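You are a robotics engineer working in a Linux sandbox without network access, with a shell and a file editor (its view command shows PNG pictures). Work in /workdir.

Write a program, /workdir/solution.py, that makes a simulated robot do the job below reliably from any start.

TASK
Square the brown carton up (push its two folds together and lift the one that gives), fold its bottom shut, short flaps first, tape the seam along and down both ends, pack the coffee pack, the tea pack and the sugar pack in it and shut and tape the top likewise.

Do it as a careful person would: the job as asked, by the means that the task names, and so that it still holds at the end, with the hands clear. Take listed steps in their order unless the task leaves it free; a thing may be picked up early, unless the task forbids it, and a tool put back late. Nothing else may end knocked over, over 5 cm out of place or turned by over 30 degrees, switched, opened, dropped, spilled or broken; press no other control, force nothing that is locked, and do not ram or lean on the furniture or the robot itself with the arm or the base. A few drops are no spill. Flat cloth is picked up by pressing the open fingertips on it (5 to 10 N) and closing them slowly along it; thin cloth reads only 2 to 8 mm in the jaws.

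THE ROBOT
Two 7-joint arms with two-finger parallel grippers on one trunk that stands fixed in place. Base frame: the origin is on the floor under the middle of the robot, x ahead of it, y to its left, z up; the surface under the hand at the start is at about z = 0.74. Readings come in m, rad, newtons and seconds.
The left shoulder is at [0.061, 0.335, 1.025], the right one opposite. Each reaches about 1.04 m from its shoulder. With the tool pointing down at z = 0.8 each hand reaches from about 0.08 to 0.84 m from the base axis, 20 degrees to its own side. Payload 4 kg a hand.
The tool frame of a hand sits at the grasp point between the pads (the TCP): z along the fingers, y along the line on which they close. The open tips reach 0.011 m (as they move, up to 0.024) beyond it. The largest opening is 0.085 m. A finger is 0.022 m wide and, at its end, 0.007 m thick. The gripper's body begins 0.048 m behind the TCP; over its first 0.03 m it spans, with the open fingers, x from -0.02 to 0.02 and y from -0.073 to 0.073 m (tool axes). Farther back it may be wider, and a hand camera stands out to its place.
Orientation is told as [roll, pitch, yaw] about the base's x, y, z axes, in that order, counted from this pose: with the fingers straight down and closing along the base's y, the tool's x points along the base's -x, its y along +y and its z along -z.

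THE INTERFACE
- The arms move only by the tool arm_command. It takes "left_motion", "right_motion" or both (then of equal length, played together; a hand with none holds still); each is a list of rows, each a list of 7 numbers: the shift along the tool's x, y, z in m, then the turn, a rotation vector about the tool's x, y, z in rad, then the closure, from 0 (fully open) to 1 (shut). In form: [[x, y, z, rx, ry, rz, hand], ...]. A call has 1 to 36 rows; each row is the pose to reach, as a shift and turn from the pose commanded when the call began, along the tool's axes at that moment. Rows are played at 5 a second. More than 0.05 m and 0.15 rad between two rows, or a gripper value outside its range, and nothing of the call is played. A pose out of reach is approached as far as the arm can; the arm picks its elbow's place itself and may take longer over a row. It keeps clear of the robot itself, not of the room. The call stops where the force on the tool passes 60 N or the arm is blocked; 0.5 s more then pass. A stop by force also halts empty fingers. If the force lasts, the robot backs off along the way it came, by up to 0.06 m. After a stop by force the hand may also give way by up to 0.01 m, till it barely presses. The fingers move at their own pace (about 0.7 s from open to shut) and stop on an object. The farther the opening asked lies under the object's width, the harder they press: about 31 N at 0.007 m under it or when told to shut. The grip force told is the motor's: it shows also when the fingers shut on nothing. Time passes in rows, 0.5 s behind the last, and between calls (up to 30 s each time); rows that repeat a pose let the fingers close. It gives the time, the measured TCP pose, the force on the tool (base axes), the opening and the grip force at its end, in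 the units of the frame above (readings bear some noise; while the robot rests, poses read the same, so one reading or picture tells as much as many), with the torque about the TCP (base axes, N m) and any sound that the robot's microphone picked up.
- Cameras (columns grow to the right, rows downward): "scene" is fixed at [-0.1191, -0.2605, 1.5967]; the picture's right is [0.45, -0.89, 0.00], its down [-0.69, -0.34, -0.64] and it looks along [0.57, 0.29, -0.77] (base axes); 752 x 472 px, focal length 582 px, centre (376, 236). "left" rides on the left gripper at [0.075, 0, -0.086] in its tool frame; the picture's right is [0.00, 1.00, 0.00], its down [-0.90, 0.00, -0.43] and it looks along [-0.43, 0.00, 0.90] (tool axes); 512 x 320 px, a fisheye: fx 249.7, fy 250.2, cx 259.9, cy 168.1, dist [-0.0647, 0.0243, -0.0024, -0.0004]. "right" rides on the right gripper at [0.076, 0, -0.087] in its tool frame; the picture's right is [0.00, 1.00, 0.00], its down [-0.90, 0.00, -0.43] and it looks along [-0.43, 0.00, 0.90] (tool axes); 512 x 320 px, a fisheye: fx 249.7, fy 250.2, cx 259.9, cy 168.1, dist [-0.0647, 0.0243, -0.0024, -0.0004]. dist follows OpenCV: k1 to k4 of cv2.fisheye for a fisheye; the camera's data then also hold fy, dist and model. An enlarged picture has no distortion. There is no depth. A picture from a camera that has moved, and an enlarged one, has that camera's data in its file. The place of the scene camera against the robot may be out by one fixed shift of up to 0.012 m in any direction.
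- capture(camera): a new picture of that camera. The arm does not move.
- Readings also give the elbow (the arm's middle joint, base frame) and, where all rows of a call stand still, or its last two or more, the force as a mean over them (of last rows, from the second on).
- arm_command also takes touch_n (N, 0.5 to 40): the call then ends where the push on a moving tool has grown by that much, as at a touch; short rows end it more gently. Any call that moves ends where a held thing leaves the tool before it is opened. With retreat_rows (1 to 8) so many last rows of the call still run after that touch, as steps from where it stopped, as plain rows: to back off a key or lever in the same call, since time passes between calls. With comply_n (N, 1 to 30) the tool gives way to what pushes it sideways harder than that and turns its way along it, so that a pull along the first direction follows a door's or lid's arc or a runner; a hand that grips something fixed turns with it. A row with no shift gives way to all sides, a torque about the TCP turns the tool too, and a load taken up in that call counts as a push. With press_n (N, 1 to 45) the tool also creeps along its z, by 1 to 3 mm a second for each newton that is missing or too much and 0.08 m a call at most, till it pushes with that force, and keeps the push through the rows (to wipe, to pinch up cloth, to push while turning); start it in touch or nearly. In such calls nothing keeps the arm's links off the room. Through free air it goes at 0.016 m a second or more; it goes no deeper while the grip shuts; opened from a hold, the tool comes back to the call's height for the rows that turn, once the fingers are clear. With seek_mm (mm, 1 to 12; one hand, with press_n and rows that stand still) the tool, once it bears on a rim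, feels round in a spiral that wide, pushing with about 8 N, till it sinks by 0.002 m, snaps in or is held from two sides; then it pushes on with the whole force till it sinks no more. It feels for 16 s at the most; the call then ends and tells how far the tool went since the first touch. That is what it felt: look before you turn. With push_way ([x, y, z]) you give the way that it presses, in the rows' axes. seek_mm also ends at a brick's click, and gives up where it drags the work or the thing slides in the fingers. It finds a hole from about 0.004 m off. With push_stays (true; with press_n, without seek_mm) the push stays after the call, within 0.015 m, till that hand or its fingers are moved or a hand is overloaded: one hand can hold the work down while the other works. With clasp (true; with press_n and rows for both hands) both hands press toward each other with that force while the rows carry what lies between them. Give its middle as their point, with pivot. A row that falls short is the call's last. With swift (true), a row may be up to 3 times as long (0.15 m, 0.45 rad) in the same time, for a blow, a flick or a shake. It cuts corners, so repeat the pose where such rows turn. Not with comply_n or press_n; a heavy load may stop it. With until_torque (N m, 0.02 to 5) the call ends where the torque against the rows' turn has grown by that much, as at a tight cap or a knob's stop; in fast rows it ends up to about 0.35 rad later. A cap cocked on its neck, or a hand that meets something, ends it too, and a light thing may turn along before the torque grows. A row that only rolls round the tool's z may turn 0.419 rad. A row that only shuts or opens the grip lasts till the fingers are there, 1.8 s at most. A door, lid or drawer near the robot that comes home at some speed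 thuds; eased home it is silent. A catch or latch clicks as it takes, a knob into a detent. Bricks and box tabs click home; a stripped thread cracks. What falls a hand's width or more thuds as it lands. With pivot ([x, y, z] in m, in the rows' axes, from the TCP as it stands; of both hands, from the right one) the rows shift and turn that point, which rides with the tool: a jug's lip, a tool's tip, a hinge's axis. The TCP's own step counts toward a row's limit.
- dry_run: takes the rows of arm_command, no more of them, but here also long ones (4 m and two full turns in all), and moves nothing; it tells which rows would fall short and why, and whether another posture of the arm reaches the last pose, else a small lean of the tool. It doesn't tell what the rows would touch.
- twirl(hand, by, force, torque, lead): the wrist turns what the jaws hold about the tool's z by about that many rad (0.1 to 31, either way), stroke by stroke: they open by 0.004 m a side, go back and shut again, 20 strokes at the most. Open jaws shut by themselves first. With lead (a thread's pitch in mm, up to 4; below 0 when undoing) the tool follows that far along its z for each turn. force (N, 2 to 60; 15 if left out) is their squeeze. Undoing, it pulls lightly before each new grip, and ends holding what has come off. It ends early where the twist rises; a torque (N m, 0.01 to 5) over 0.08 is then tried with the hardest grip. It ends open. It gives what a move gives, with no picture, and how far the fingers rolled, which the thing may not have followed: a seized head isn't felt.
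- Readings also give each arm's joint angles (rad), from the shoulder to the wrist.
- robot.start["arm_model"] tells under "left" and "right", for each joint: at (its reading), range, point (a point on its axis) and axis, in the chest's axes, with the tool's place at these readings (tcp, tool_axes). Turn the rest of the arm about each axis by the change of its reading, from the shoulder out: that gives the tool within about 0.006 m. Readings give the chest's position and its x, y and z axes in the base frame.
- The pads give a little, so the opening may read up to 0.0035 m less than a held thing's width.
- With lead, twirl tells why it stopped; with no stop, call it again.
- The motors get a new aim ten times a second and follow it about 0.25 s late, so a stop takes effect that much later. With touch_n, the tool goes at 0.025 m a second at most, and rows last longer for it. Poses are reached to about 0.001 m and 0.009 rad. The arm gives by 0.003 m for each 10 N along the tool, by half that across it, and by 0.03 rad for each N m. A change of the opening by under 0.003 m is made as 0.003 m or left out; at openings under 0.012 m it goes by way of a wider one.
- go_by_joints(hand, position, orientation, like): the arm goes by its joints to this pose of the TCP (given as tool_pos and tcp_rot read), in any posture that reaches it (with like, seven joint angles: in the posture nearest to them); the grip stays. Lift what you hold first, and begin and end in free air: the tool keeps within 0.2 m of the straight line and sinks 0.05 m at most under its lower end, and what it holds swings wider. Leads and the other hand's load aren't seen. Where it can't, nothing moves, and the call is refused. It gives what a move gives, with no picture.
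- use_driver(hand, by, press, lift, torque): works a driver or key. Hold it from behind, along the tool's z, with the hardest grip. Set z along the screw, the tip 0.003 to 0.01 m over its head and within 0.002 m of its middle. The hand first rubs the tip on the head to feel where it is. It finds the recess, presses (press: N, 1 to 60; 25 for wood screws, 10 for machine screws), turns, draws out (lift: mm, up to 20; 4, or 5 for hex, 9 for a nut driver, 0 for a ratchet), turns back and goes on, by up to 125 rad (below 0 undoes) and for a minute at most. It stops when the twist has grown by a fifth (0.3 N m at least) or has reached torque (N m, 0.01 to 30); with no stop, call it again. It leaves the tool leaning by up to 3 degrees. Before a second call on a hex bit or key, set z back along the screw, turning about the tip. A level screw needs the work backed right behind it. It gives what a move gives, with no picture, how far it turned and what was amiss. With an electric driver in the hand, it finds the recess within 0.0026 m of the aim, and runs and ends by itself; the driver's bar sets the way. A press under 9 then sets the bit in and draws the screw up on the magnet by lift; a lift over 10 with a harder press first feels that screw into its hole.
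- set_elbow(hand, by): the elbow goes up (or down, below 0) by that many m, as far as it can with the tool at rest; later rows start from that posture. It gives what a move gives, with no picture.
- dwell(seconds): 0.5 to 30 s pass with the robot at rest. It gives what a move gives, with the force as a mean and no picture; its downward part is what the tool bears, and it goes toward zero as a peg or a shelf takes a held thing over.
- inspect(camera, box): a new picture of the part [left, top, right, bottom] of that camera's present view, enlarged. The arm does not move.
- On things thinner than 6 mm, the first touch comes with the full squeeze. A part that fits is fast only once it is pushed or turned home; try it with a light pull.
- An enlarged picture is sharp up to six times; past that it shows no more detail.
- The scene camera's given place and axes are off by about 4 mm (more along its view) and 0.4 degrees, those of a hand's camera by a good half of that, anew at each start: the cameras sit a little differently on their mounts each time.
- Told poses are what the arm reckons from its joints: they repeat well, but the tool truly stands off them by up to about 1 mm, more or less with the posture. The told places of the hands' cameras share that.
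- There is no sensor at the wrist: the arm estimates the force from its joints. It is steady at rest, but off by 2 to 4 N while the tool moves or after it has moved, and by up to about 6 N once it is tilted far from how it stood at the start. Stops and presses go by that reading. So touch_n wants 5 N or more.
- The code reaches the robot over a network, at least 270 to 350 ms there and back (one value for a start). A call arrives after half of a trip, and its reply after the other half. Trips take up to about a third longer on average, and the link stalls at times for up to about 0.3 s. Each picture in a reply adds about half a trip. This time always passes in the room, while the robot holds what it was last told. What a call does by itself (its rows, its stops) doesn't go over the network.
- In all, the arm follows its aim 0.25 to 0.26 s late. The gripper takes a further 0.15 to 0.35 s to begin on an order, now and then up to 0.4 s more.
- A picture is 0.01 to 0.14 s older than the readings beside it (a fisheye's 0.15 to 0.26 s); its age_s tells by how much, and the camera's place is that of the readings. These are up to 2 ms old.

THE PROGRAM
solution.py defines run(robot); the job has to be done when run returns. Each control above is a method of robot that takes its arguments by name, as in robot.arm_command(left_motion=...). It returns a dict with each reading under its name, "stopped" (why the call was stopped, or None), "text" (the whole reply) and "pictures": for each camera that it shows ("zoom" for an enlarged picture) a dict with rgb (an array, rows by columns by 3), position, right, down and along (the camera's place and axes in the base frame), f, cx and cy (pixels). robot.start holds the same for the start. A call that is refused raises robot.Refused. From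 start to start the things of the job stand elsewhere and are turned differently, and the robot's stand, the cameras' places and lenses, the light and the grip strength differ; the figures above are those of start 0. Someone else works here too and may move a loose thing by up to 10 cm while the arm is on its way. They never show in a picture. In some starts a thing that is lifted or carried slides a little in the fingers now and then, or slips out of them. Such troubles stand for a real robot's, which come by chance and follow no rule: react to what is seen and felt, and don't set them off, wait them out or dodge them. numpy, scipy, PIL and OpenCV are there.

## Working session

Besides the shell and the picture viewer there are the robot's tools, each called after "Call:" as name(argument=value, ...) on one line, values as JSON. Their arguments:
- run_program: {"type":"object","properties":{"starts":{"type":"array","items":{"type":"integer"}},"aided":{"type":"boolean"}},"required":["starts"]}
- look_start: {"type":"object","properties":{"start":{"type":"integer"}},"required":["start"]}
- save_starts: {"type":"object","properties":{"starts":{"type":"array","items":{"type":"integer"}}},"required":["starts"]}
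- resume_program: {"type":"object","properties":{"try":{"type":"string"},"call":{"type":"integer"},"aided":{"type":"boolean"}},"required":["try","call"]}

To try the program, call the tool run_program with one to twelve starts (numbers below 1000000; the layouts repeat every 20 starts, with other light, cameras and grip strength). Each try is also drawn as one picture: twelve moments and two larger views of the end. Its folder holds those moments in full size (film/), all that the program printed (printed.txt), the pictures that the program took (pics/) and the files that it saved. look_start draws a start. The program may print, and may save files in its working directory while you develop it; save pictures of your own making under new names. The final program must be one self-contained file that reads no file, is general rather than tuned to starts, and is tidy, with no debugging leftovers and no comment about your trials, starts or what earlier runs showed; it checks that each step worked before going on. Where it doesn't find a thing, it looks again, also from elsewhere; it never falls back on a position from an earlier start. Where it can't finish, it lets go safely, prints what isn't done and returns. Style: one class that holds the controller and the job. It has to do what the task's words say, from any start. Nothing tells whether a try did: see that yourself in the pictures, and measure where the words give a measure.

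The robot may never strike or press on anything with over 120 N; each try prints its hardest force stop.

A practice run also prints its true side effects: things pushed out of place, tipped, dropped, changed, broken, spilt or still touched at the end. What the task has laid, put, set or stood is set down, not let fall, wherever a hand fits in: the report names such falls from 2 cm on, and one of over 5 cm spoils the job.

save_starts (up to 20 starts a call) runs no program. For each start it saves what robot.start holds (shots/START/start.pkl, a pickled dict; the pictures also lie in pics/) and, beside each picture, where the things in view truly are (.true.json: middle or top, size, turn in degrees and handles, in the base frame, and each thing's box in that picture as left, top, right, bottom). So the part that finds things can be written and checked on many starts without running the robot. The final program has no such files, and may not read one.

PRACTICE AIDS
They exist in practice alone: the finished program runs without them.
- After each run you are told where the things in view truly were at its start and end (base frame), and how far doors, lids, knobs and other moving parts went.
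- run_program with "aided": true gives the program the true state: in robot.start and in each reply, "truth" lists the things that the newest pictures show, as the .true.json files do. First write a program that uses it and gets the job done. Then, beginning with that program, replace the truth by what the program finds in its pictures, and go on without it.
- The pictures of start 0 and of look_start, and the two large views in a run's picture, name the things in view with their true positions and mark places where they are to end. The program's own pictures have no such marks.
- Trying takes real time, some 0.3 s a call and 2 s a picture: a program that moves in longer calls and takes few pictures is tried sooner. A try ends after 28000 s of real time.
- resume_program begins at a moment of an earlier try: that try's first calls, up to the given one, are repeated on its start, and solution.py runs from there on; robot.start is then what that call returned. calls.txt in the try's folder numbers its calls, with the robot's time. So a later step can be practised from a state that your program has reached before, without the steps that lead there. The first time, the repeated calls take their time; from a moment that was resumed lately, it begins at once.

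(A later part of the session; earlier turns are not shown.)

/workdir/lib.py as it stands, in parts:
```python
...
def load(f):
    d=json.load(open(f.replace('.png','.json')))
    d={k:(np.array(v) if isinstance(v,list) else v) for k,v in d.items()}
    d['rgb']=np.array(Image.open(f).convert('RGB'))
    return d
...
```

View /workdir/runs/037_start5/film.png

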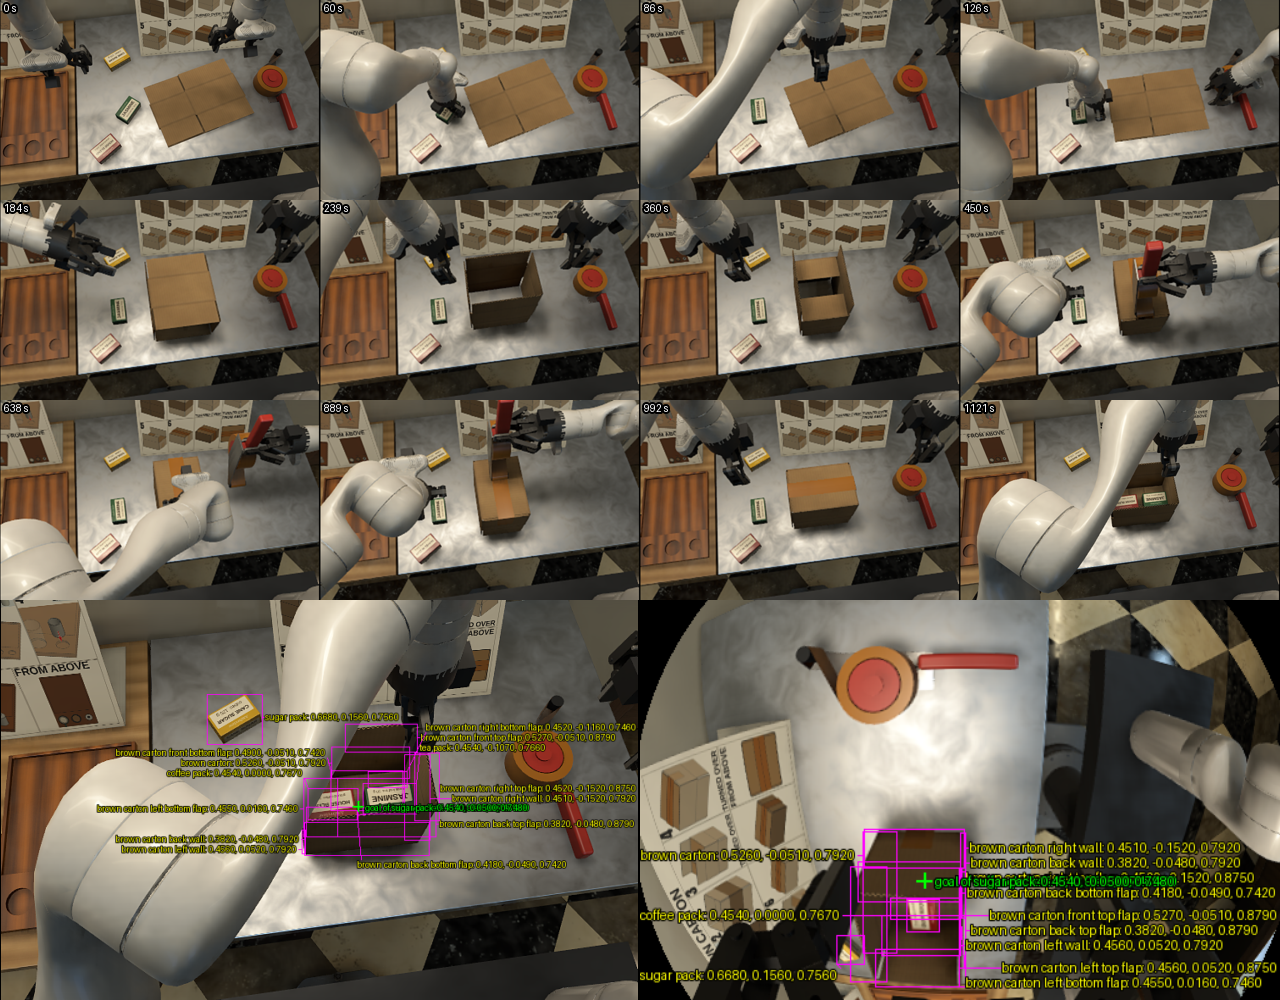

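```bash
cd /workdir; cat runs/037_start5/log.txt | cut -c1-200 | sed -n '151,400p' | grep -v "swivel\|clasp"; ls runs/037_start5/film runs/037_start5/pics | head -80 | tr '\n' ' '
```

```text
835 carton [0.4507, -0.045, 0.0026] [0.83] true [0.451, 0.027, 0.861] -180 bbf=90 bw=90 fbf=90 lbf=90 lw=90 rbf=90 rw=90
844 find gun True [0.511, -0.396, -0.01] [1.0, 0.21] err [0.7, 0.8] -0.6
853   . tape l[0.3931, -0.0465, 0.9347] F[-0.5, 2.5, 10.5] w0.0609
854   . tape r[0.4401, -0.4216, 0.8094] F[1.8, 0.3, -0.7] w0.0503
857   . tape r[0.4404, -0.4212, 0.7701] F[1.0, -0.8, 1.4] w0.0503
858 hub [ 69.7 -27.  -28.7]
862   . tape r[0.4399, -0.421, 0.9698] F[1.3, -0.4, -3.0] w0.0221
868   . tape r[0.5001, -0.245, 1.0196] F[4.9, 0.5, -4.4] w0.0221
872   . tape r[0.6185, -0.0453, 1.1254] F[2.7, 0.1, -2.7] w0.0221
872 hub [ 69.3 -26.9 -28.8]
874   . tape r[0.6182, -0.0454, 1.0277] F[3.8, 0.1, -3.5] w0.0221
877   . tape r[0.5884, -0.047, 1.048] F[8.1, 1.7, -6.5] w0.0224 ! heard: rip
882   . tape r[0.5755, -0.0454, 1.1014] F[3.1, -0.7, -3.7] w0.0221 ! heard: rip
886   . roll_to r[0.5134, -0.0455, 1.1003] F[5.8, 1.1, 3.2] w0.0221 ! heard: rip, rip, rip
889   . tape l[0.3935, 0.1739, 1.054] F[0.0, 1.3, -0.8] w0.0598
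894   . roll_to r[0.3953, -0.0458, 1.0999] F[5.1, -0.9, 6.4] w0.0221 ! heard: rip, rip, rip, rip
896   . tape r[0.3953, -0.0462, 1.1219] F[3.0, 0.8, -5.0] w0.0221
898   . tape r[0.4132, -0.0464, 1.2097] F[2.7, 0.9, -4.8] w0.0221 ! heard: snap
906   . tape r[0.5003, -0.2445, 1.02] F[1.0, -0.6, -5.2] w0.0221
909   . lay_gun_down r[0.4254, -0.4226, 0.8493] F[2.2, -1.1, -3.1] w0.0221
909 hub [ 70.6 -27.1 -24.2]
911   . lay_gun_down r[0.4264, -0.4224, 0.789] F[1.3, -1.8, -2.6] w0.0221
913   . lay_gun_down r[0.4273, -0.4228, 0.7704] F[1.0, -0.4, -2.6] w0.0221 ! touch
916   . lay_gun_down r[0.4273, -0.4225, 0.8704] F[3.4, -1.0, -1.1] w0.0496
931 carton [0.452, -0.0445, 0.002] [0.7] true [0.45, 0.027, 0.861] -180 bbf=90 bw=90 fbf=90 lbf=90 lw=90 rbf=90 rw=90
990 carton [0.45, -0.0482, 1.559] [0.7] true [0.378, -0.048, 0.861] -90 bbf=90 bw=90 fbf=90 lbf=90 lw=90 rbf=90 rw=90
990 taped [5. 5. 4. 4. 5. 4. 4. 4. 4. 4. 4. 4. 3.] {'left': array([2., 2., 3.], dtype=float32), 'right': array([5., 3., 4.], dtype=float32)}
Done: tape the bottom
990 == step 5 cpu 22
995 carton [0.45, -0.0485, 1.559] [0.71] true [0.378, -0.048, 0.861] -90 bbf=90 bw=90 fbf=90 lbf=90 lw=90 rbf=90 rw=90
995 cost left roll_over [-0.5  0.4 -0.5  1.8 -0.9  1.3 -1.1] 1.05
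1006   . roll_over l[0.4514, 0.1022, 0.8522] F[-0.3, 0.6, -1.0] w0.0449 r[0.4476, -0.1991, 0.852] F[2.7, -0.4, 1.3] w0.0452
1012   . roll_over l[0.4542, 0.08, 0.91] F[-1.7, 4.6, -2.6] w0.0452 r[0.4521, -0.1717, 0.9102] F[2.6, -1.3, -0.1] w0.0449 ! STOP stopped in row 9 (right hand): the held thing left the tool; the comman
1013   . roll_over l[0.4535, 0.0793, 0.908] F[-1.1, 21.0, -2.6] w0.0469 r[0.452, -0.1696, 0.9092] F[1.8, -20.0, -0.5] w0.0462
1022   . roll_over l[0.4529, 0.0791, 0.9093] F[-2.4, 23.2, -3.2] w0.0371 r[0.4555, -0.1713, 0.9093] F[5.4, -21.4, -1.1] w0.0469
1024   . roll_over l[0.4532, 0.0787, 0.9095] F[-1.0, 21.5, -3.3] w0.0469 r[0.4537, -0.1692, 0.9096] F[4.6, -19.3, 0.0] w0.0469
1026   . roll_over l[0.4531, 0.0808, 0.847] F[-2.1, 17.4, -1.4] w0.0469 r[0.4541, -0.1716, 0.8475] F[2.9, -17.5, 1.0] w0.0459
1028   . roll_over l[0.4499, 0.0885, 0.8275] F[-0.8, 0.8, -1.0] w0.0435 r[0.449, -0.1795, 0.8287] F[1.6, -0.8, 1.0] w0.0445 ! STOP stopped in row 6 (right hand): the held thing left the tool; the comm
1029   . roll_over l[0.4503, 0.0908, 0.8275] F[-0.2, -0.1, -2.3] w0.0435 r[0.45, -0.1809, 0.8276] F[2.2, 1.6, -0.8] w0.0445
1031   . roll_over l[0.4497, 0.1607, 0.9781] F[-1.2, 1.3, -1.5] w0.0435 r[0.4498, -0.2508, 0.978] F[1.6, 0.6, 1.0] w0.0445
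Done: turn the carton upright
1031 == step 6 cpu 23
1057 carton [0.4517, -0.0467, 1.5564] [0.89] true [0.524, -0.045, 0.792] -91 bbf=90 bw=90 fbf=90 lbf=90 lw=90 rbf=90 rw=90
1071 find coffee True [0.325, 0.217, -0.966] [1.0] err [1.3, -2.4] -0.4
1073   . take l[0.3255, 0.2162, 0.8148] F[0.1, 0.9, 0.6] w0.0724
1076   . take l[0.325, 0.2165, 0.7746] F[0.2, 2.2, 0.0] w0.0724
1082   . put l[0.4525, 0.0012, 0.9748] F[-0.4, 1.3, -0.3] w0.0513
1085   . put l[0.4523, 0.0015, 0.8016] F[0.0, 2.0, -0.4] w0.0513
1087   . put l[0.4523, 0.0014, 0.7824] F[0.7, 2.0, 0.4] w0.0513 ! touch
1091   . put l[0.4519, 0.0009, 0.9751] F[1.1, 1.6, -0.7] w0.0626
1091 stowed coffee [0.87] [0.453, 0.004, 0.767]
1100 find tea True [0.454, 0.165, 0.007] [1.0] err [1.5, -1.3] -0.6
1102   . take l[0.4549, 0.1651, 0.8152] F[-1.0, 0.4, 0.3] w0.0704
1105   . take l[0.4544, 0.1648, 0.7749] F[0.2, 1.1, -0.9] w0.0704
1112   . put l[0.4505, -0.0979, 0.974] F[1.4, 1.2, -0.2] w0.0493
1115   . put l[0.453, -0.1046, 0.8203] F[-4.2, 2.3, 24.6] w0.0493
1116   . put l[0.4539, -0.1034, 0.8232] F[-0.3, 4.5, 5.7] w0.0493 ! touch
1116 stowed tea [1.0] [0.453, 0.166, 0.759]
Stopped, because the tea did not come to stand. Not done: pack the coffee, the tea and the sugar; fold the top shut; tape the top
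1118   . let_go l[0.4539, -0.1046, 0.8231] F[0.9, 1.7, 1.5] w0.0493 ! touch
runs/037_start5/film: 00_0s.png 01_60s.png 02_86s.png 03_126s.png 04_184s.png 05_239s.png 06_360s.png 07_450s.png 08_638s.png 09_889s.png 10_992s.png 11_1121s.png  runs/037_start5/pics: 000_left.json 000_left.png 000_right.json 000_right.png 000_scene.json 000_scene.png 007_left.json 007_left.png 008_right.json 008_right.png 013_left.json 013_left.png 014_right.json 014_right.png 021_left.json 021_left.png 038_left.json 038_left.png 039_right.json 039_right.png 057_left.json 057_left.png 058_right.json 058_right.png 089_left.json 089_left.png 090_right.json 090_right.png 110_left.json 110_left.png 111_right.json 111_right.png 127_left.json 127_left.png 128_right.json 128_right.png 134_left.json 134_left.png 135_right.json 135_right.png 151_left.json 151_left.png 152_right.json 152_right.png 165_left.json 165_left.png 166_right.json 166_right.png 169_right.json 169_right.png 177_right.json 177_right.png 182_right.json 182_right.png 195_right.json 195_right.png 205_left.json 205_left.png 206_right.json 206_right.png 221_left.json 221_left.png 222_right.json 222_right.png 237_left.json 
```

```bash
cd /workdir; ls runs | tr '\n' ' '; echo; for r in 036 027 026 025; do echo == $r; head -30 runs/${r}_start5/printed.txt | cut -c1-230; done
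```

```text
002_start5 003_start2 004_start5 005_start5 006_start1 007_start1 008_start5 009_start5 010_start5 011_start5 012_start5 013_start5 014_start5 015_start5 016_start5 017_start5 018_start5 019_start5 020_start5 021_start5 022_start5 023_start5 024_start5 025_start5 026_start5 027_start5 028_start5 029_start5 030_start5 031_start5 032_start5 033_start5 034_start5 035_start0 035_start11 035_start15 035_start18 035_start2 035_start3 036_start5 037_start5 
== 036
hold t787 |l [0.3972, 0.0196, 0.8657] F[2.9, 1.2, 10.8] w0.0619
30.9
ready [135.1, 0.0, -49.2] [0.1, 0.0, 0.8] [3.9, 1.1, -3.1] 0.14 0.0221
RESUME HERE 806.2
0.12 [120.2, 0.1, -49.9] [0.2, 0.1, 0.1] [2.8, -0.6, -3.7] 0.31 0.0221
0.116 [116.4, -0.0, -49.4] [0.4, -0.1, 0.6] [2.8, 0.0, -4.2] 0.14 0.0221
0.113 [116.3, -0.5, -50.9] [1.1, 0.0, -0.5] [5.0, 0.6, -3.8] -0.16 0.0221
0.11 [116.2, -0.7, -50.4] [2.2, -0.5, 0.3] [6.6, -0.3, -2.7] -0.39 0.0221
   ! heard: rip
0.107 [114.8, -0.9, -50.0] [2.9, -0.9, 0.8] [7.1, 0.2, -4.4] -0.66 0.0221
0.104 [112.6, -1.6, -49.4] [2.8, -1.5, 1.6] [8.6, 1.3, -3.8] -0.78 0.0224
-0.045 [112.5, -1.8, -45.7] [2.9, -1.3, 0.2] [8.0, 2.1, -6.2] -0.68 0.0224
   ! heard: rip
-0.04 [112.4, -1.5, -41.0] [3.0, -1.0, -0.1] [7.7, 0.8, -5.0] -0.78 0.0224
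-0.03 [112.1, -1.6, -30.9] [2.7, -1.0, 0.0] [7.1, 1.3, -6.0] -0.48 0.0224
   ! heard: rip
-0.02 [112.3, -1.9, -20.4] [2.7, -1.3, 0.5] [7.9, -0.1, -5.2] -0.71 0.0224
-0.01 [111.7, -1.7, -10.9] [2.4, -1.2, 0.0] [7.6, -0.5, -7.5] -0.82 0.0224
-0.005 [111.9, -1.7, -5.4] [2.3, -1.2, 0.5] [9.5, -0.9, -6.8] -0.78 0.0224
corner [92.0, 0.6, 10.1] [0.0, 0.6, 1.1] [3.9, 0.9, 1.4] 0.24 0.0221
time: 826.0
left_tool_pos: [0.3963, 0.0192, 0.8647]
left_tcp_rot: [0.002, 0.438, -3.14]
left_force: [1.3, 0.8, 9.6]
left_mean force: [1.24, 0.7, 9.64]
left_ft_torque: [-0.21, 0.52, 0.0]
left_gripper_width: 0.0619
left_grip_force: 2.1
left_joint angles: [1.058, 0.464, 0.099, 2.058, 0.735, 0.476, -1.611]
left_elbow: [0.158, 0.1679, 1.4009]
== 027
   bw=90 lw=90 rw=90 [[0.381, 0.017, 0.861], -90.0, 90]
short t193 |l [0.4537, 0.0713, 0.9261] F[0.8, 1.0, 2.8] w0.0 |r [0.4537, -0.037, 0.9266] F[1.5, -1.1, 6.2] w0.0
   bw=91 lbf=102 lw=89 rbf=103 rw=89 [[0.382, 0.019, 0.861], -90.0, 90]
clasp t229 |l [0.4538, 0.1323, 0.9008] F[-0.1, 8.7, 0.7] w0.0598 |r [0.4542, -0.0984, 0.9004] F[1.4, -8.4, 0.7] w0.0605
   bw=90 lbf=59 lw=90 rbf=59 rw=90 [[0.454, -0.054, 0.861], 0.0, 90]
pin t268 |l [0.4535, 0.0438, 0.9207] F[0.0, 0.7, 3.3] w0.0857
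   bw=90 lbf=90 lw=90 rbf=91 rw=90 [[0.454, -0.054, 0.861], 0.0, 90]
right t273 |l [0.4535, 0.0445, 0.9205] F[-0.4, 3.3, 3.2] w0.0853 |r [0.4539, -0.0212, 0.9386] F[0.9, -3.8, 3.5] w0.0401
   btf=5 bw=92 fbf=3 ftf=-3 lbf=91 lw=88 rbf=91 rw=88 [[0.452, -0.001, 0.861], 0.0, 90]
left t280 |l [0.4536, 0.0543, 0.9378] F[-1.5, 1.2, -1.2] w0.0401 |r [0.4534, -0.0201, 0.9379] F[1.7, -1.1, -0.5] w0.0401
   btf=2 bw=92 lbf=59 lw=88 rbf=59 rw=88 [[0.451, 0.001, 0.861], 0.0, 90]
   btf=2 bw=92 lbf=59 lw=88 rbf=59 rw=88 [[0.451, 0.001, 0.861], 0.0, 90]
hold t305 |l [0.396, 0.0134, 0.9426] F[0.5, 1.1, 25.6] w0.0605
   bw=92 fbf=2 lbf=76 lw=88 rbf=59 rw=88 [[0.451, -0.002, 0.861], 0.0, 90]
grip t310 |r [0.4159, -0.4251, 0.7735] F[-0.6, -0.3, 2.4] w0.0221
ready [-0.2, 0.3, 0.0] [2.4, 2.2, -5.6] 0.06 0.0221
   q [1.0, 0.3, 0.0, 1.9, 0.5, 0.7, -1.4] [-0.1, 0.9, -0.2, 1.4, -1.4, 1.3, -0.8]
on [2.8, -1.5, 0.7] [7.0, 0.5, -5.3] -0.61 0.0221
-0.045 [1.8, -1.0, 0.3] [6.7, 0.5, -6.5] -0.49 0.0221
-0.025 [2.2, -0.6, 0.4] [7.2, 0.9, -4.5] -0.34 0.0224
-0.005 [1.6, -1.3, 0.7] [5.9, 1.4, -4.0] -0.43 0.0224
corner [1.7, -0.7, 0.2] [6.8, 1.5, -4.1] -0.42 0.0221
top [4.3, -0.6, 11.8] [11.9, 2.9, 9.8] -1.26 0.0292
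end [-0.3, -0.1, 0.4] [3.5, -0.2, -3.7] 0.11 0.0221
cut [-0.1, -0.1, 0.3] [1.4, 1.3, -5.9] 0.29 0.0221
down t352 |r [0.4163, -0.4254, 0.7742] F[0.6, 0.1, -0.5] w0.0221
   bw=93 lbf=59 lw=87 rbf=59 rw=87 [[0.298, 0.124, 0.861], -64.0, 90]
== 026
   bw=90 lw=90 rw=90 [[0.381, 0.017, 0.861], -90.0, 90]
reach left [ 0.2  0.2  0.   1.6 -0.3  1.3 -1.7] 0.03 
reach right [ 0.3  0.3  0.   1.5 -0.3  1.3 -1.8] 0.03 
110 t194 |l [0.454, 0.0717, 0.9263] F[0.5, 1.1, 2.6] w0.0 |r [0.4538, -0.0375, 0.9269] F[1.5, -1.8, 4.9] w0.0
   bw=91 lbf=102 lw=89 rbf=103 rw=89 [[0.382, 0.018, 0.861], -90.0, 90]
held 2
   bw=91 lbf=58 lw=89 rbf=58 rw=89 [[0.382, 0.018, 0.861], -90.0, 90]
110 t203 |l [0.4536, 0.0717, 0.9253] F[0.4, 1.8, 3.8] w0.0 |r [0.4532, -0.0371, 0.9259] F[0.7, -0.5, 3.0] w0.0
   bw=91 lbf=104 lw=89 rbf=104 rw=89 [[0.381, 0.019, 0.861], -89.0, 90]
held 10
   bw=92 ftf=2 lbf=62 lw=88 rbf=62 rw=88 [[0.381, 0.019, 0.861], -89.0, 90]
110 t220 |l [0.4533, 0.0714, 0.9251] F[-1.0, 1.2, 2.5] w0.0 |r [0.4536, -0.0373, 0.9259] F[2.0, 1.0, 2.8] w0.0
   bw=92 lbf=104 lw=88 rbf=104 rw=88 [[0.381, 0.019, 0.861], -89.0, 90]
held 30
   bw=92 ftf=2 lbf=62 lw=88 rbf=62 rw=88 [[0.381, 0.019, 0.861], -89.0, 90]
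110 t257 |l [0.4536, 0.0714, 0.9253] F[-0.9, 2.1, 2.3] w0.0 |r [0.4535, -0.0373, 0.9251] F[1.8, 0.7, 4.2] w0.0
   bw=92 ftf=2 lbf=104 lw=88 rbf=104 rw=88 [[0.38, 0.019, 0.861], -89.0, 90]
held 90
   bw=92 ftf=2 lbf=62 lw=88 rbf=62 rw=88 [[0.38, 0.019, 0.861], -89.0, 90]
   bw=92 ftf=2 lbf=62 lw=88 rbf=62 rw=88 [[0.38, 0.019, 0.861], -89.0, 90]
reach left [ 0.1  0.3 -0.3  1.5 -0.1  1.3  1.2] 0.05 
reach right [ 0.5  0.3  0.1  1.5 -0.2  1.3  1.2] 0.05 
clasp t382 |l [0.4535, 0.1333, 0.8945] F[-0.4, 9.4, 1.1] w0.0598 |r [0.454, -0.0995, 0.8946] F[0.8, -10.5, 0.5] w0.0598
turned t388 |l [0.3359, 0.0166, 0.894] F[-8.7, 1.7, -1.3] w0.0598 |r [0.5698, 0.015, 0.8953] F[10.4, -0.7, -0.2] w0.0598
   q [1.1, 0.4, 0.2, 1.9, 0.0, 0.7, -0.9] [0.5, 1.0, -0.2, 0.8, 0.1, 1.5, 2.5]
   ! right hand out of reach, approached as far as the arm can: row 4 (row 4: joint 6 at its end (1 is at the shoulder); short by 0.016 m and 0.0 rad)
   bw=91 lbf=62 lw=89 rbf=62 rw=89 [[0.453, -0.056, 0.861], 1.0, 90]
reach left [ 0.2  0.2  0.   1.6 -0.5  1.2 -1.6] 0.05 
reach right [ 0.3  0.3  0.1  1.6 -0.5  1.2 -1.7] 0.05 
40 t422 |l [0.4578, 0.1034, 0.9792] F[-6.3, 42.4, 23.2] w0.0428 |r [0.4579, -0.0674, 0.9798] F[-3.8, -42.1, 22.1] w0.0422
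== 025
reach left [ 0.   0.1 -0.1  2.4 -1.2  0.8 -0.9] 0.89 
   ! heard: rip, rip
on [0.0, -0.1, 0.0] [3.3, 0.2, -2.0] 0.0221
   ! heard: rip, rip, rip
edge [-0.1, 0.6, 0.4] [3.1, -0.5, 0.5] 0.0221
   bbf=90 bw=93 fbf=90 lbf=92 lw=87 rbf=92 rw=87 [[0.453, 0.089, 0.861], 180.0, 90]
out [-0.0, 0.5, 0.9] [2.2, 0.4, -4.6] 0.0221
   bbf=90 bw=93 fbf=90 lbf=92 lw=87 rbf=92 rw=87 [[0.453, 0.089, 0.861], 180.0, 90]
   q [0.1, 0.1, 0.0, 2.4, -1.2, 0.8, -0.9] [-0.2, 0.4, -0.4, 2.3, -1.6, 1.3, -0.6]
15 [0.3, 0.5, 0.3] [0.8, 1.5, -4.2] 0.0221
30 [0.2, 0.9, 0.5] [3.0, 1.1, -3.8] 0.0221
40 [-3.2, 2.3, 6.4] [-1.1, 1.3, 9.5] 0.0221
50 [-7.7, 4.0, 14.5] [-5.8, 1.8, 29.8] 0.0228
60 [-8.0, 4.3, 21.8] [-4.5, 1.1, 39.0] 0.0245
   bbf=90 bw=93 fbf=90 ftf=-4 lbf=92 lw=87 rbf=94 rw=87 [[0.453, 0.083, 0.861], 180.0, 90]
   q [0.1, 0.1, 0.0, 2.4, -1.2, 0.8, -0.9] [-0.2, 0.7, -0.4, 2.3, -1.6, 1.3, -0.4]
   ! heard: snap
off [0.1, 0.4, 1.0] [2.0, 1.2, -4.3] 0.0221
```

```bash
cd /workdir; cat v.py; sed -n 1,12p runs/037_start5/calls.txt | cut -c1-200; ls runs/037_start5; grep -n "def pack" -A32 dev/steps2.py | cut -c1-200 | head -60
```

```text
import sys,glob
from lib import *
d=sorted(glob.glob('runs/*'))[-1] if sys.argv[1]=='.' else glob.glob('runs/'+sys.argv[1]+'*')[0]
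f=[x for x in sorted(glob.glob(d+'/pics/*.png')) if not x.split('/')[-1].startswith('000')]
a=sys.argv[2:]+[None]*4
if a[0] and a[0]!='all': f=[x for x in f if any(k in x.split('/')[-1] for k in a[0].split(','))]
if a[3]: f=eval('f['+a[3]+']') if ':' in a[3] else [f[int(i)] for i in a[3].split(',')]
print([x.split('/')[-1] for x in f])
montage(f,int(a[1] or 3),'tmp/a.png',float(a[2] or 1))
1 1.1 s arm_command
2 14.3 s go_by_joints
3 27.8 s go_by_joints
4 28.8 s arm_command
5 29.1 s capture
6 29.6 s capture
7 32.6 s go_by_joints
8 35.7 s go_by_joints
9 36.7 s arm_command
10 37.0 s capture
11 37.5 s capture
12 42.8 s go_by_joints
calls.txt
film
film.png
log.txt
pics
printed.txt
shots.pkl
solution.py
state0.pkl
state1.pkl
state2.pkl
state3.pkl
state4.pkl
state5.pkl
state6.pkl
147:    def pack(self, at, yaw, size, to, side, floor):
148-        hand = "left"
149-        grip = max(size[2] - 0.004, 0.028)
150-        def route(facing, swing):
151-            R = lambda s: axes(-Z, heading(facing + s * swing))
152-            a, b = vec(at[0], at[1], TABLE + grip), vec(to[0], to[1], floor + grip)
153-            air = TABLE + 0.2 + grip
154-            stage = vec(min(a[0], 0.55), max(a[1], 0.26), air)
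155-            return [(vec(a[0] - 0.02, a[1], 0.86), R(0)), (a, R(0)), (vec(a[0], a[1], 0.83), R(0)), (stage, R(0)),
156-                    *((vec(*(stage + s * (b - stage))[:2], air), R(s)) for s in (0.25, 0.5, 0.75, 1)), (b, R(1))]
157-        routes = [route(f, (side * np.pi / 2 - f) % (2 * np.pi) - k) for f in (yaw, yaw + np.pi) for k in (0, 2 * np.pi)]
158-        best = min(routes, key=lambda r: self.posture(hand, r)[1])
159-        self.reach(hand, best[3] + (0.085,), best)
160-        self.one(hand, best[0]); self.one(hand, best[1], speed=0.1); self.move(hand, opening=size[1] - 0.01); self.sh("pack", hand)
161-        self.one(hand, *best[2:-1], speed=0.15); self.see(hand, True)
162-        self.one(hand, raised(best[-1], 0.015), speed=0.08); self.sh("in", hand)
163-        self.one(hand, raised(best[-1], -0.012), speed=0.02, touch_n=6); self.sh("down", hand); print(best[-1][0])
164-        self.move(hand, opening=size[1] + 0.01); self.one(hand, best[-2], speed=0.1); self.see(hand, True); self.see()
```

```bash
cd /workdir; cat > sv.py <<'EOF'
"""sv.py run who-filter cols scale [slice] : montage of the program's views (shots.pkl) -> tmp/a.png"""
import sys,glob,pickle,numpy as np,cv2
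d=sorted(glob.glob('runs/'+sys.argv[1]+'*'))[-1]
S=pickle.load(open(d+'/shots.pkl','rb')); a=sys.argv[2:]+[None]*4
if a[0] and a[0]!='all':
    if a[0][0].isdigit():
        lo,hi=map(float,a[0].split('-')); S=[s for s in S if lo<=s['time']<=hi]
    else: S=[s for s in S if any(k in s['who'] for k in a[0].split(','))]
if a[3]: S=eval('S['+a[3]+']') if ':' in a[3] else [S[int(i)] for i in a[3].split(',')]
c=int(a[1] or 3); k=float(a[2] or 1); ims=[]
for s in S:
    im=cv2.resize(s['view']['rgb'],None,fx=k,fy=k,interpolation=cv2.INTER_AREA if k<1 else cv2.INTER_CUBIC).copy()
    cv2.putText(im,f"{s['time']:.0f} {s['view']['hand'][0]} {s['who'][0]}",(3,14),0,0.45,(0,255,255),1); ims.append(im)
while len(ims)%c: ims.append(ims[0]*0)
cv2.imwrite('tmp/a.png',np.vstack([np.hstack(ims[i:i+c]) for i in range(0,len(ims),c)])[...,::-1]); print(len(S))
EOF
python3 sv.py 037 hub_in_hand 4 0.6 3:11
```

```text
8
```

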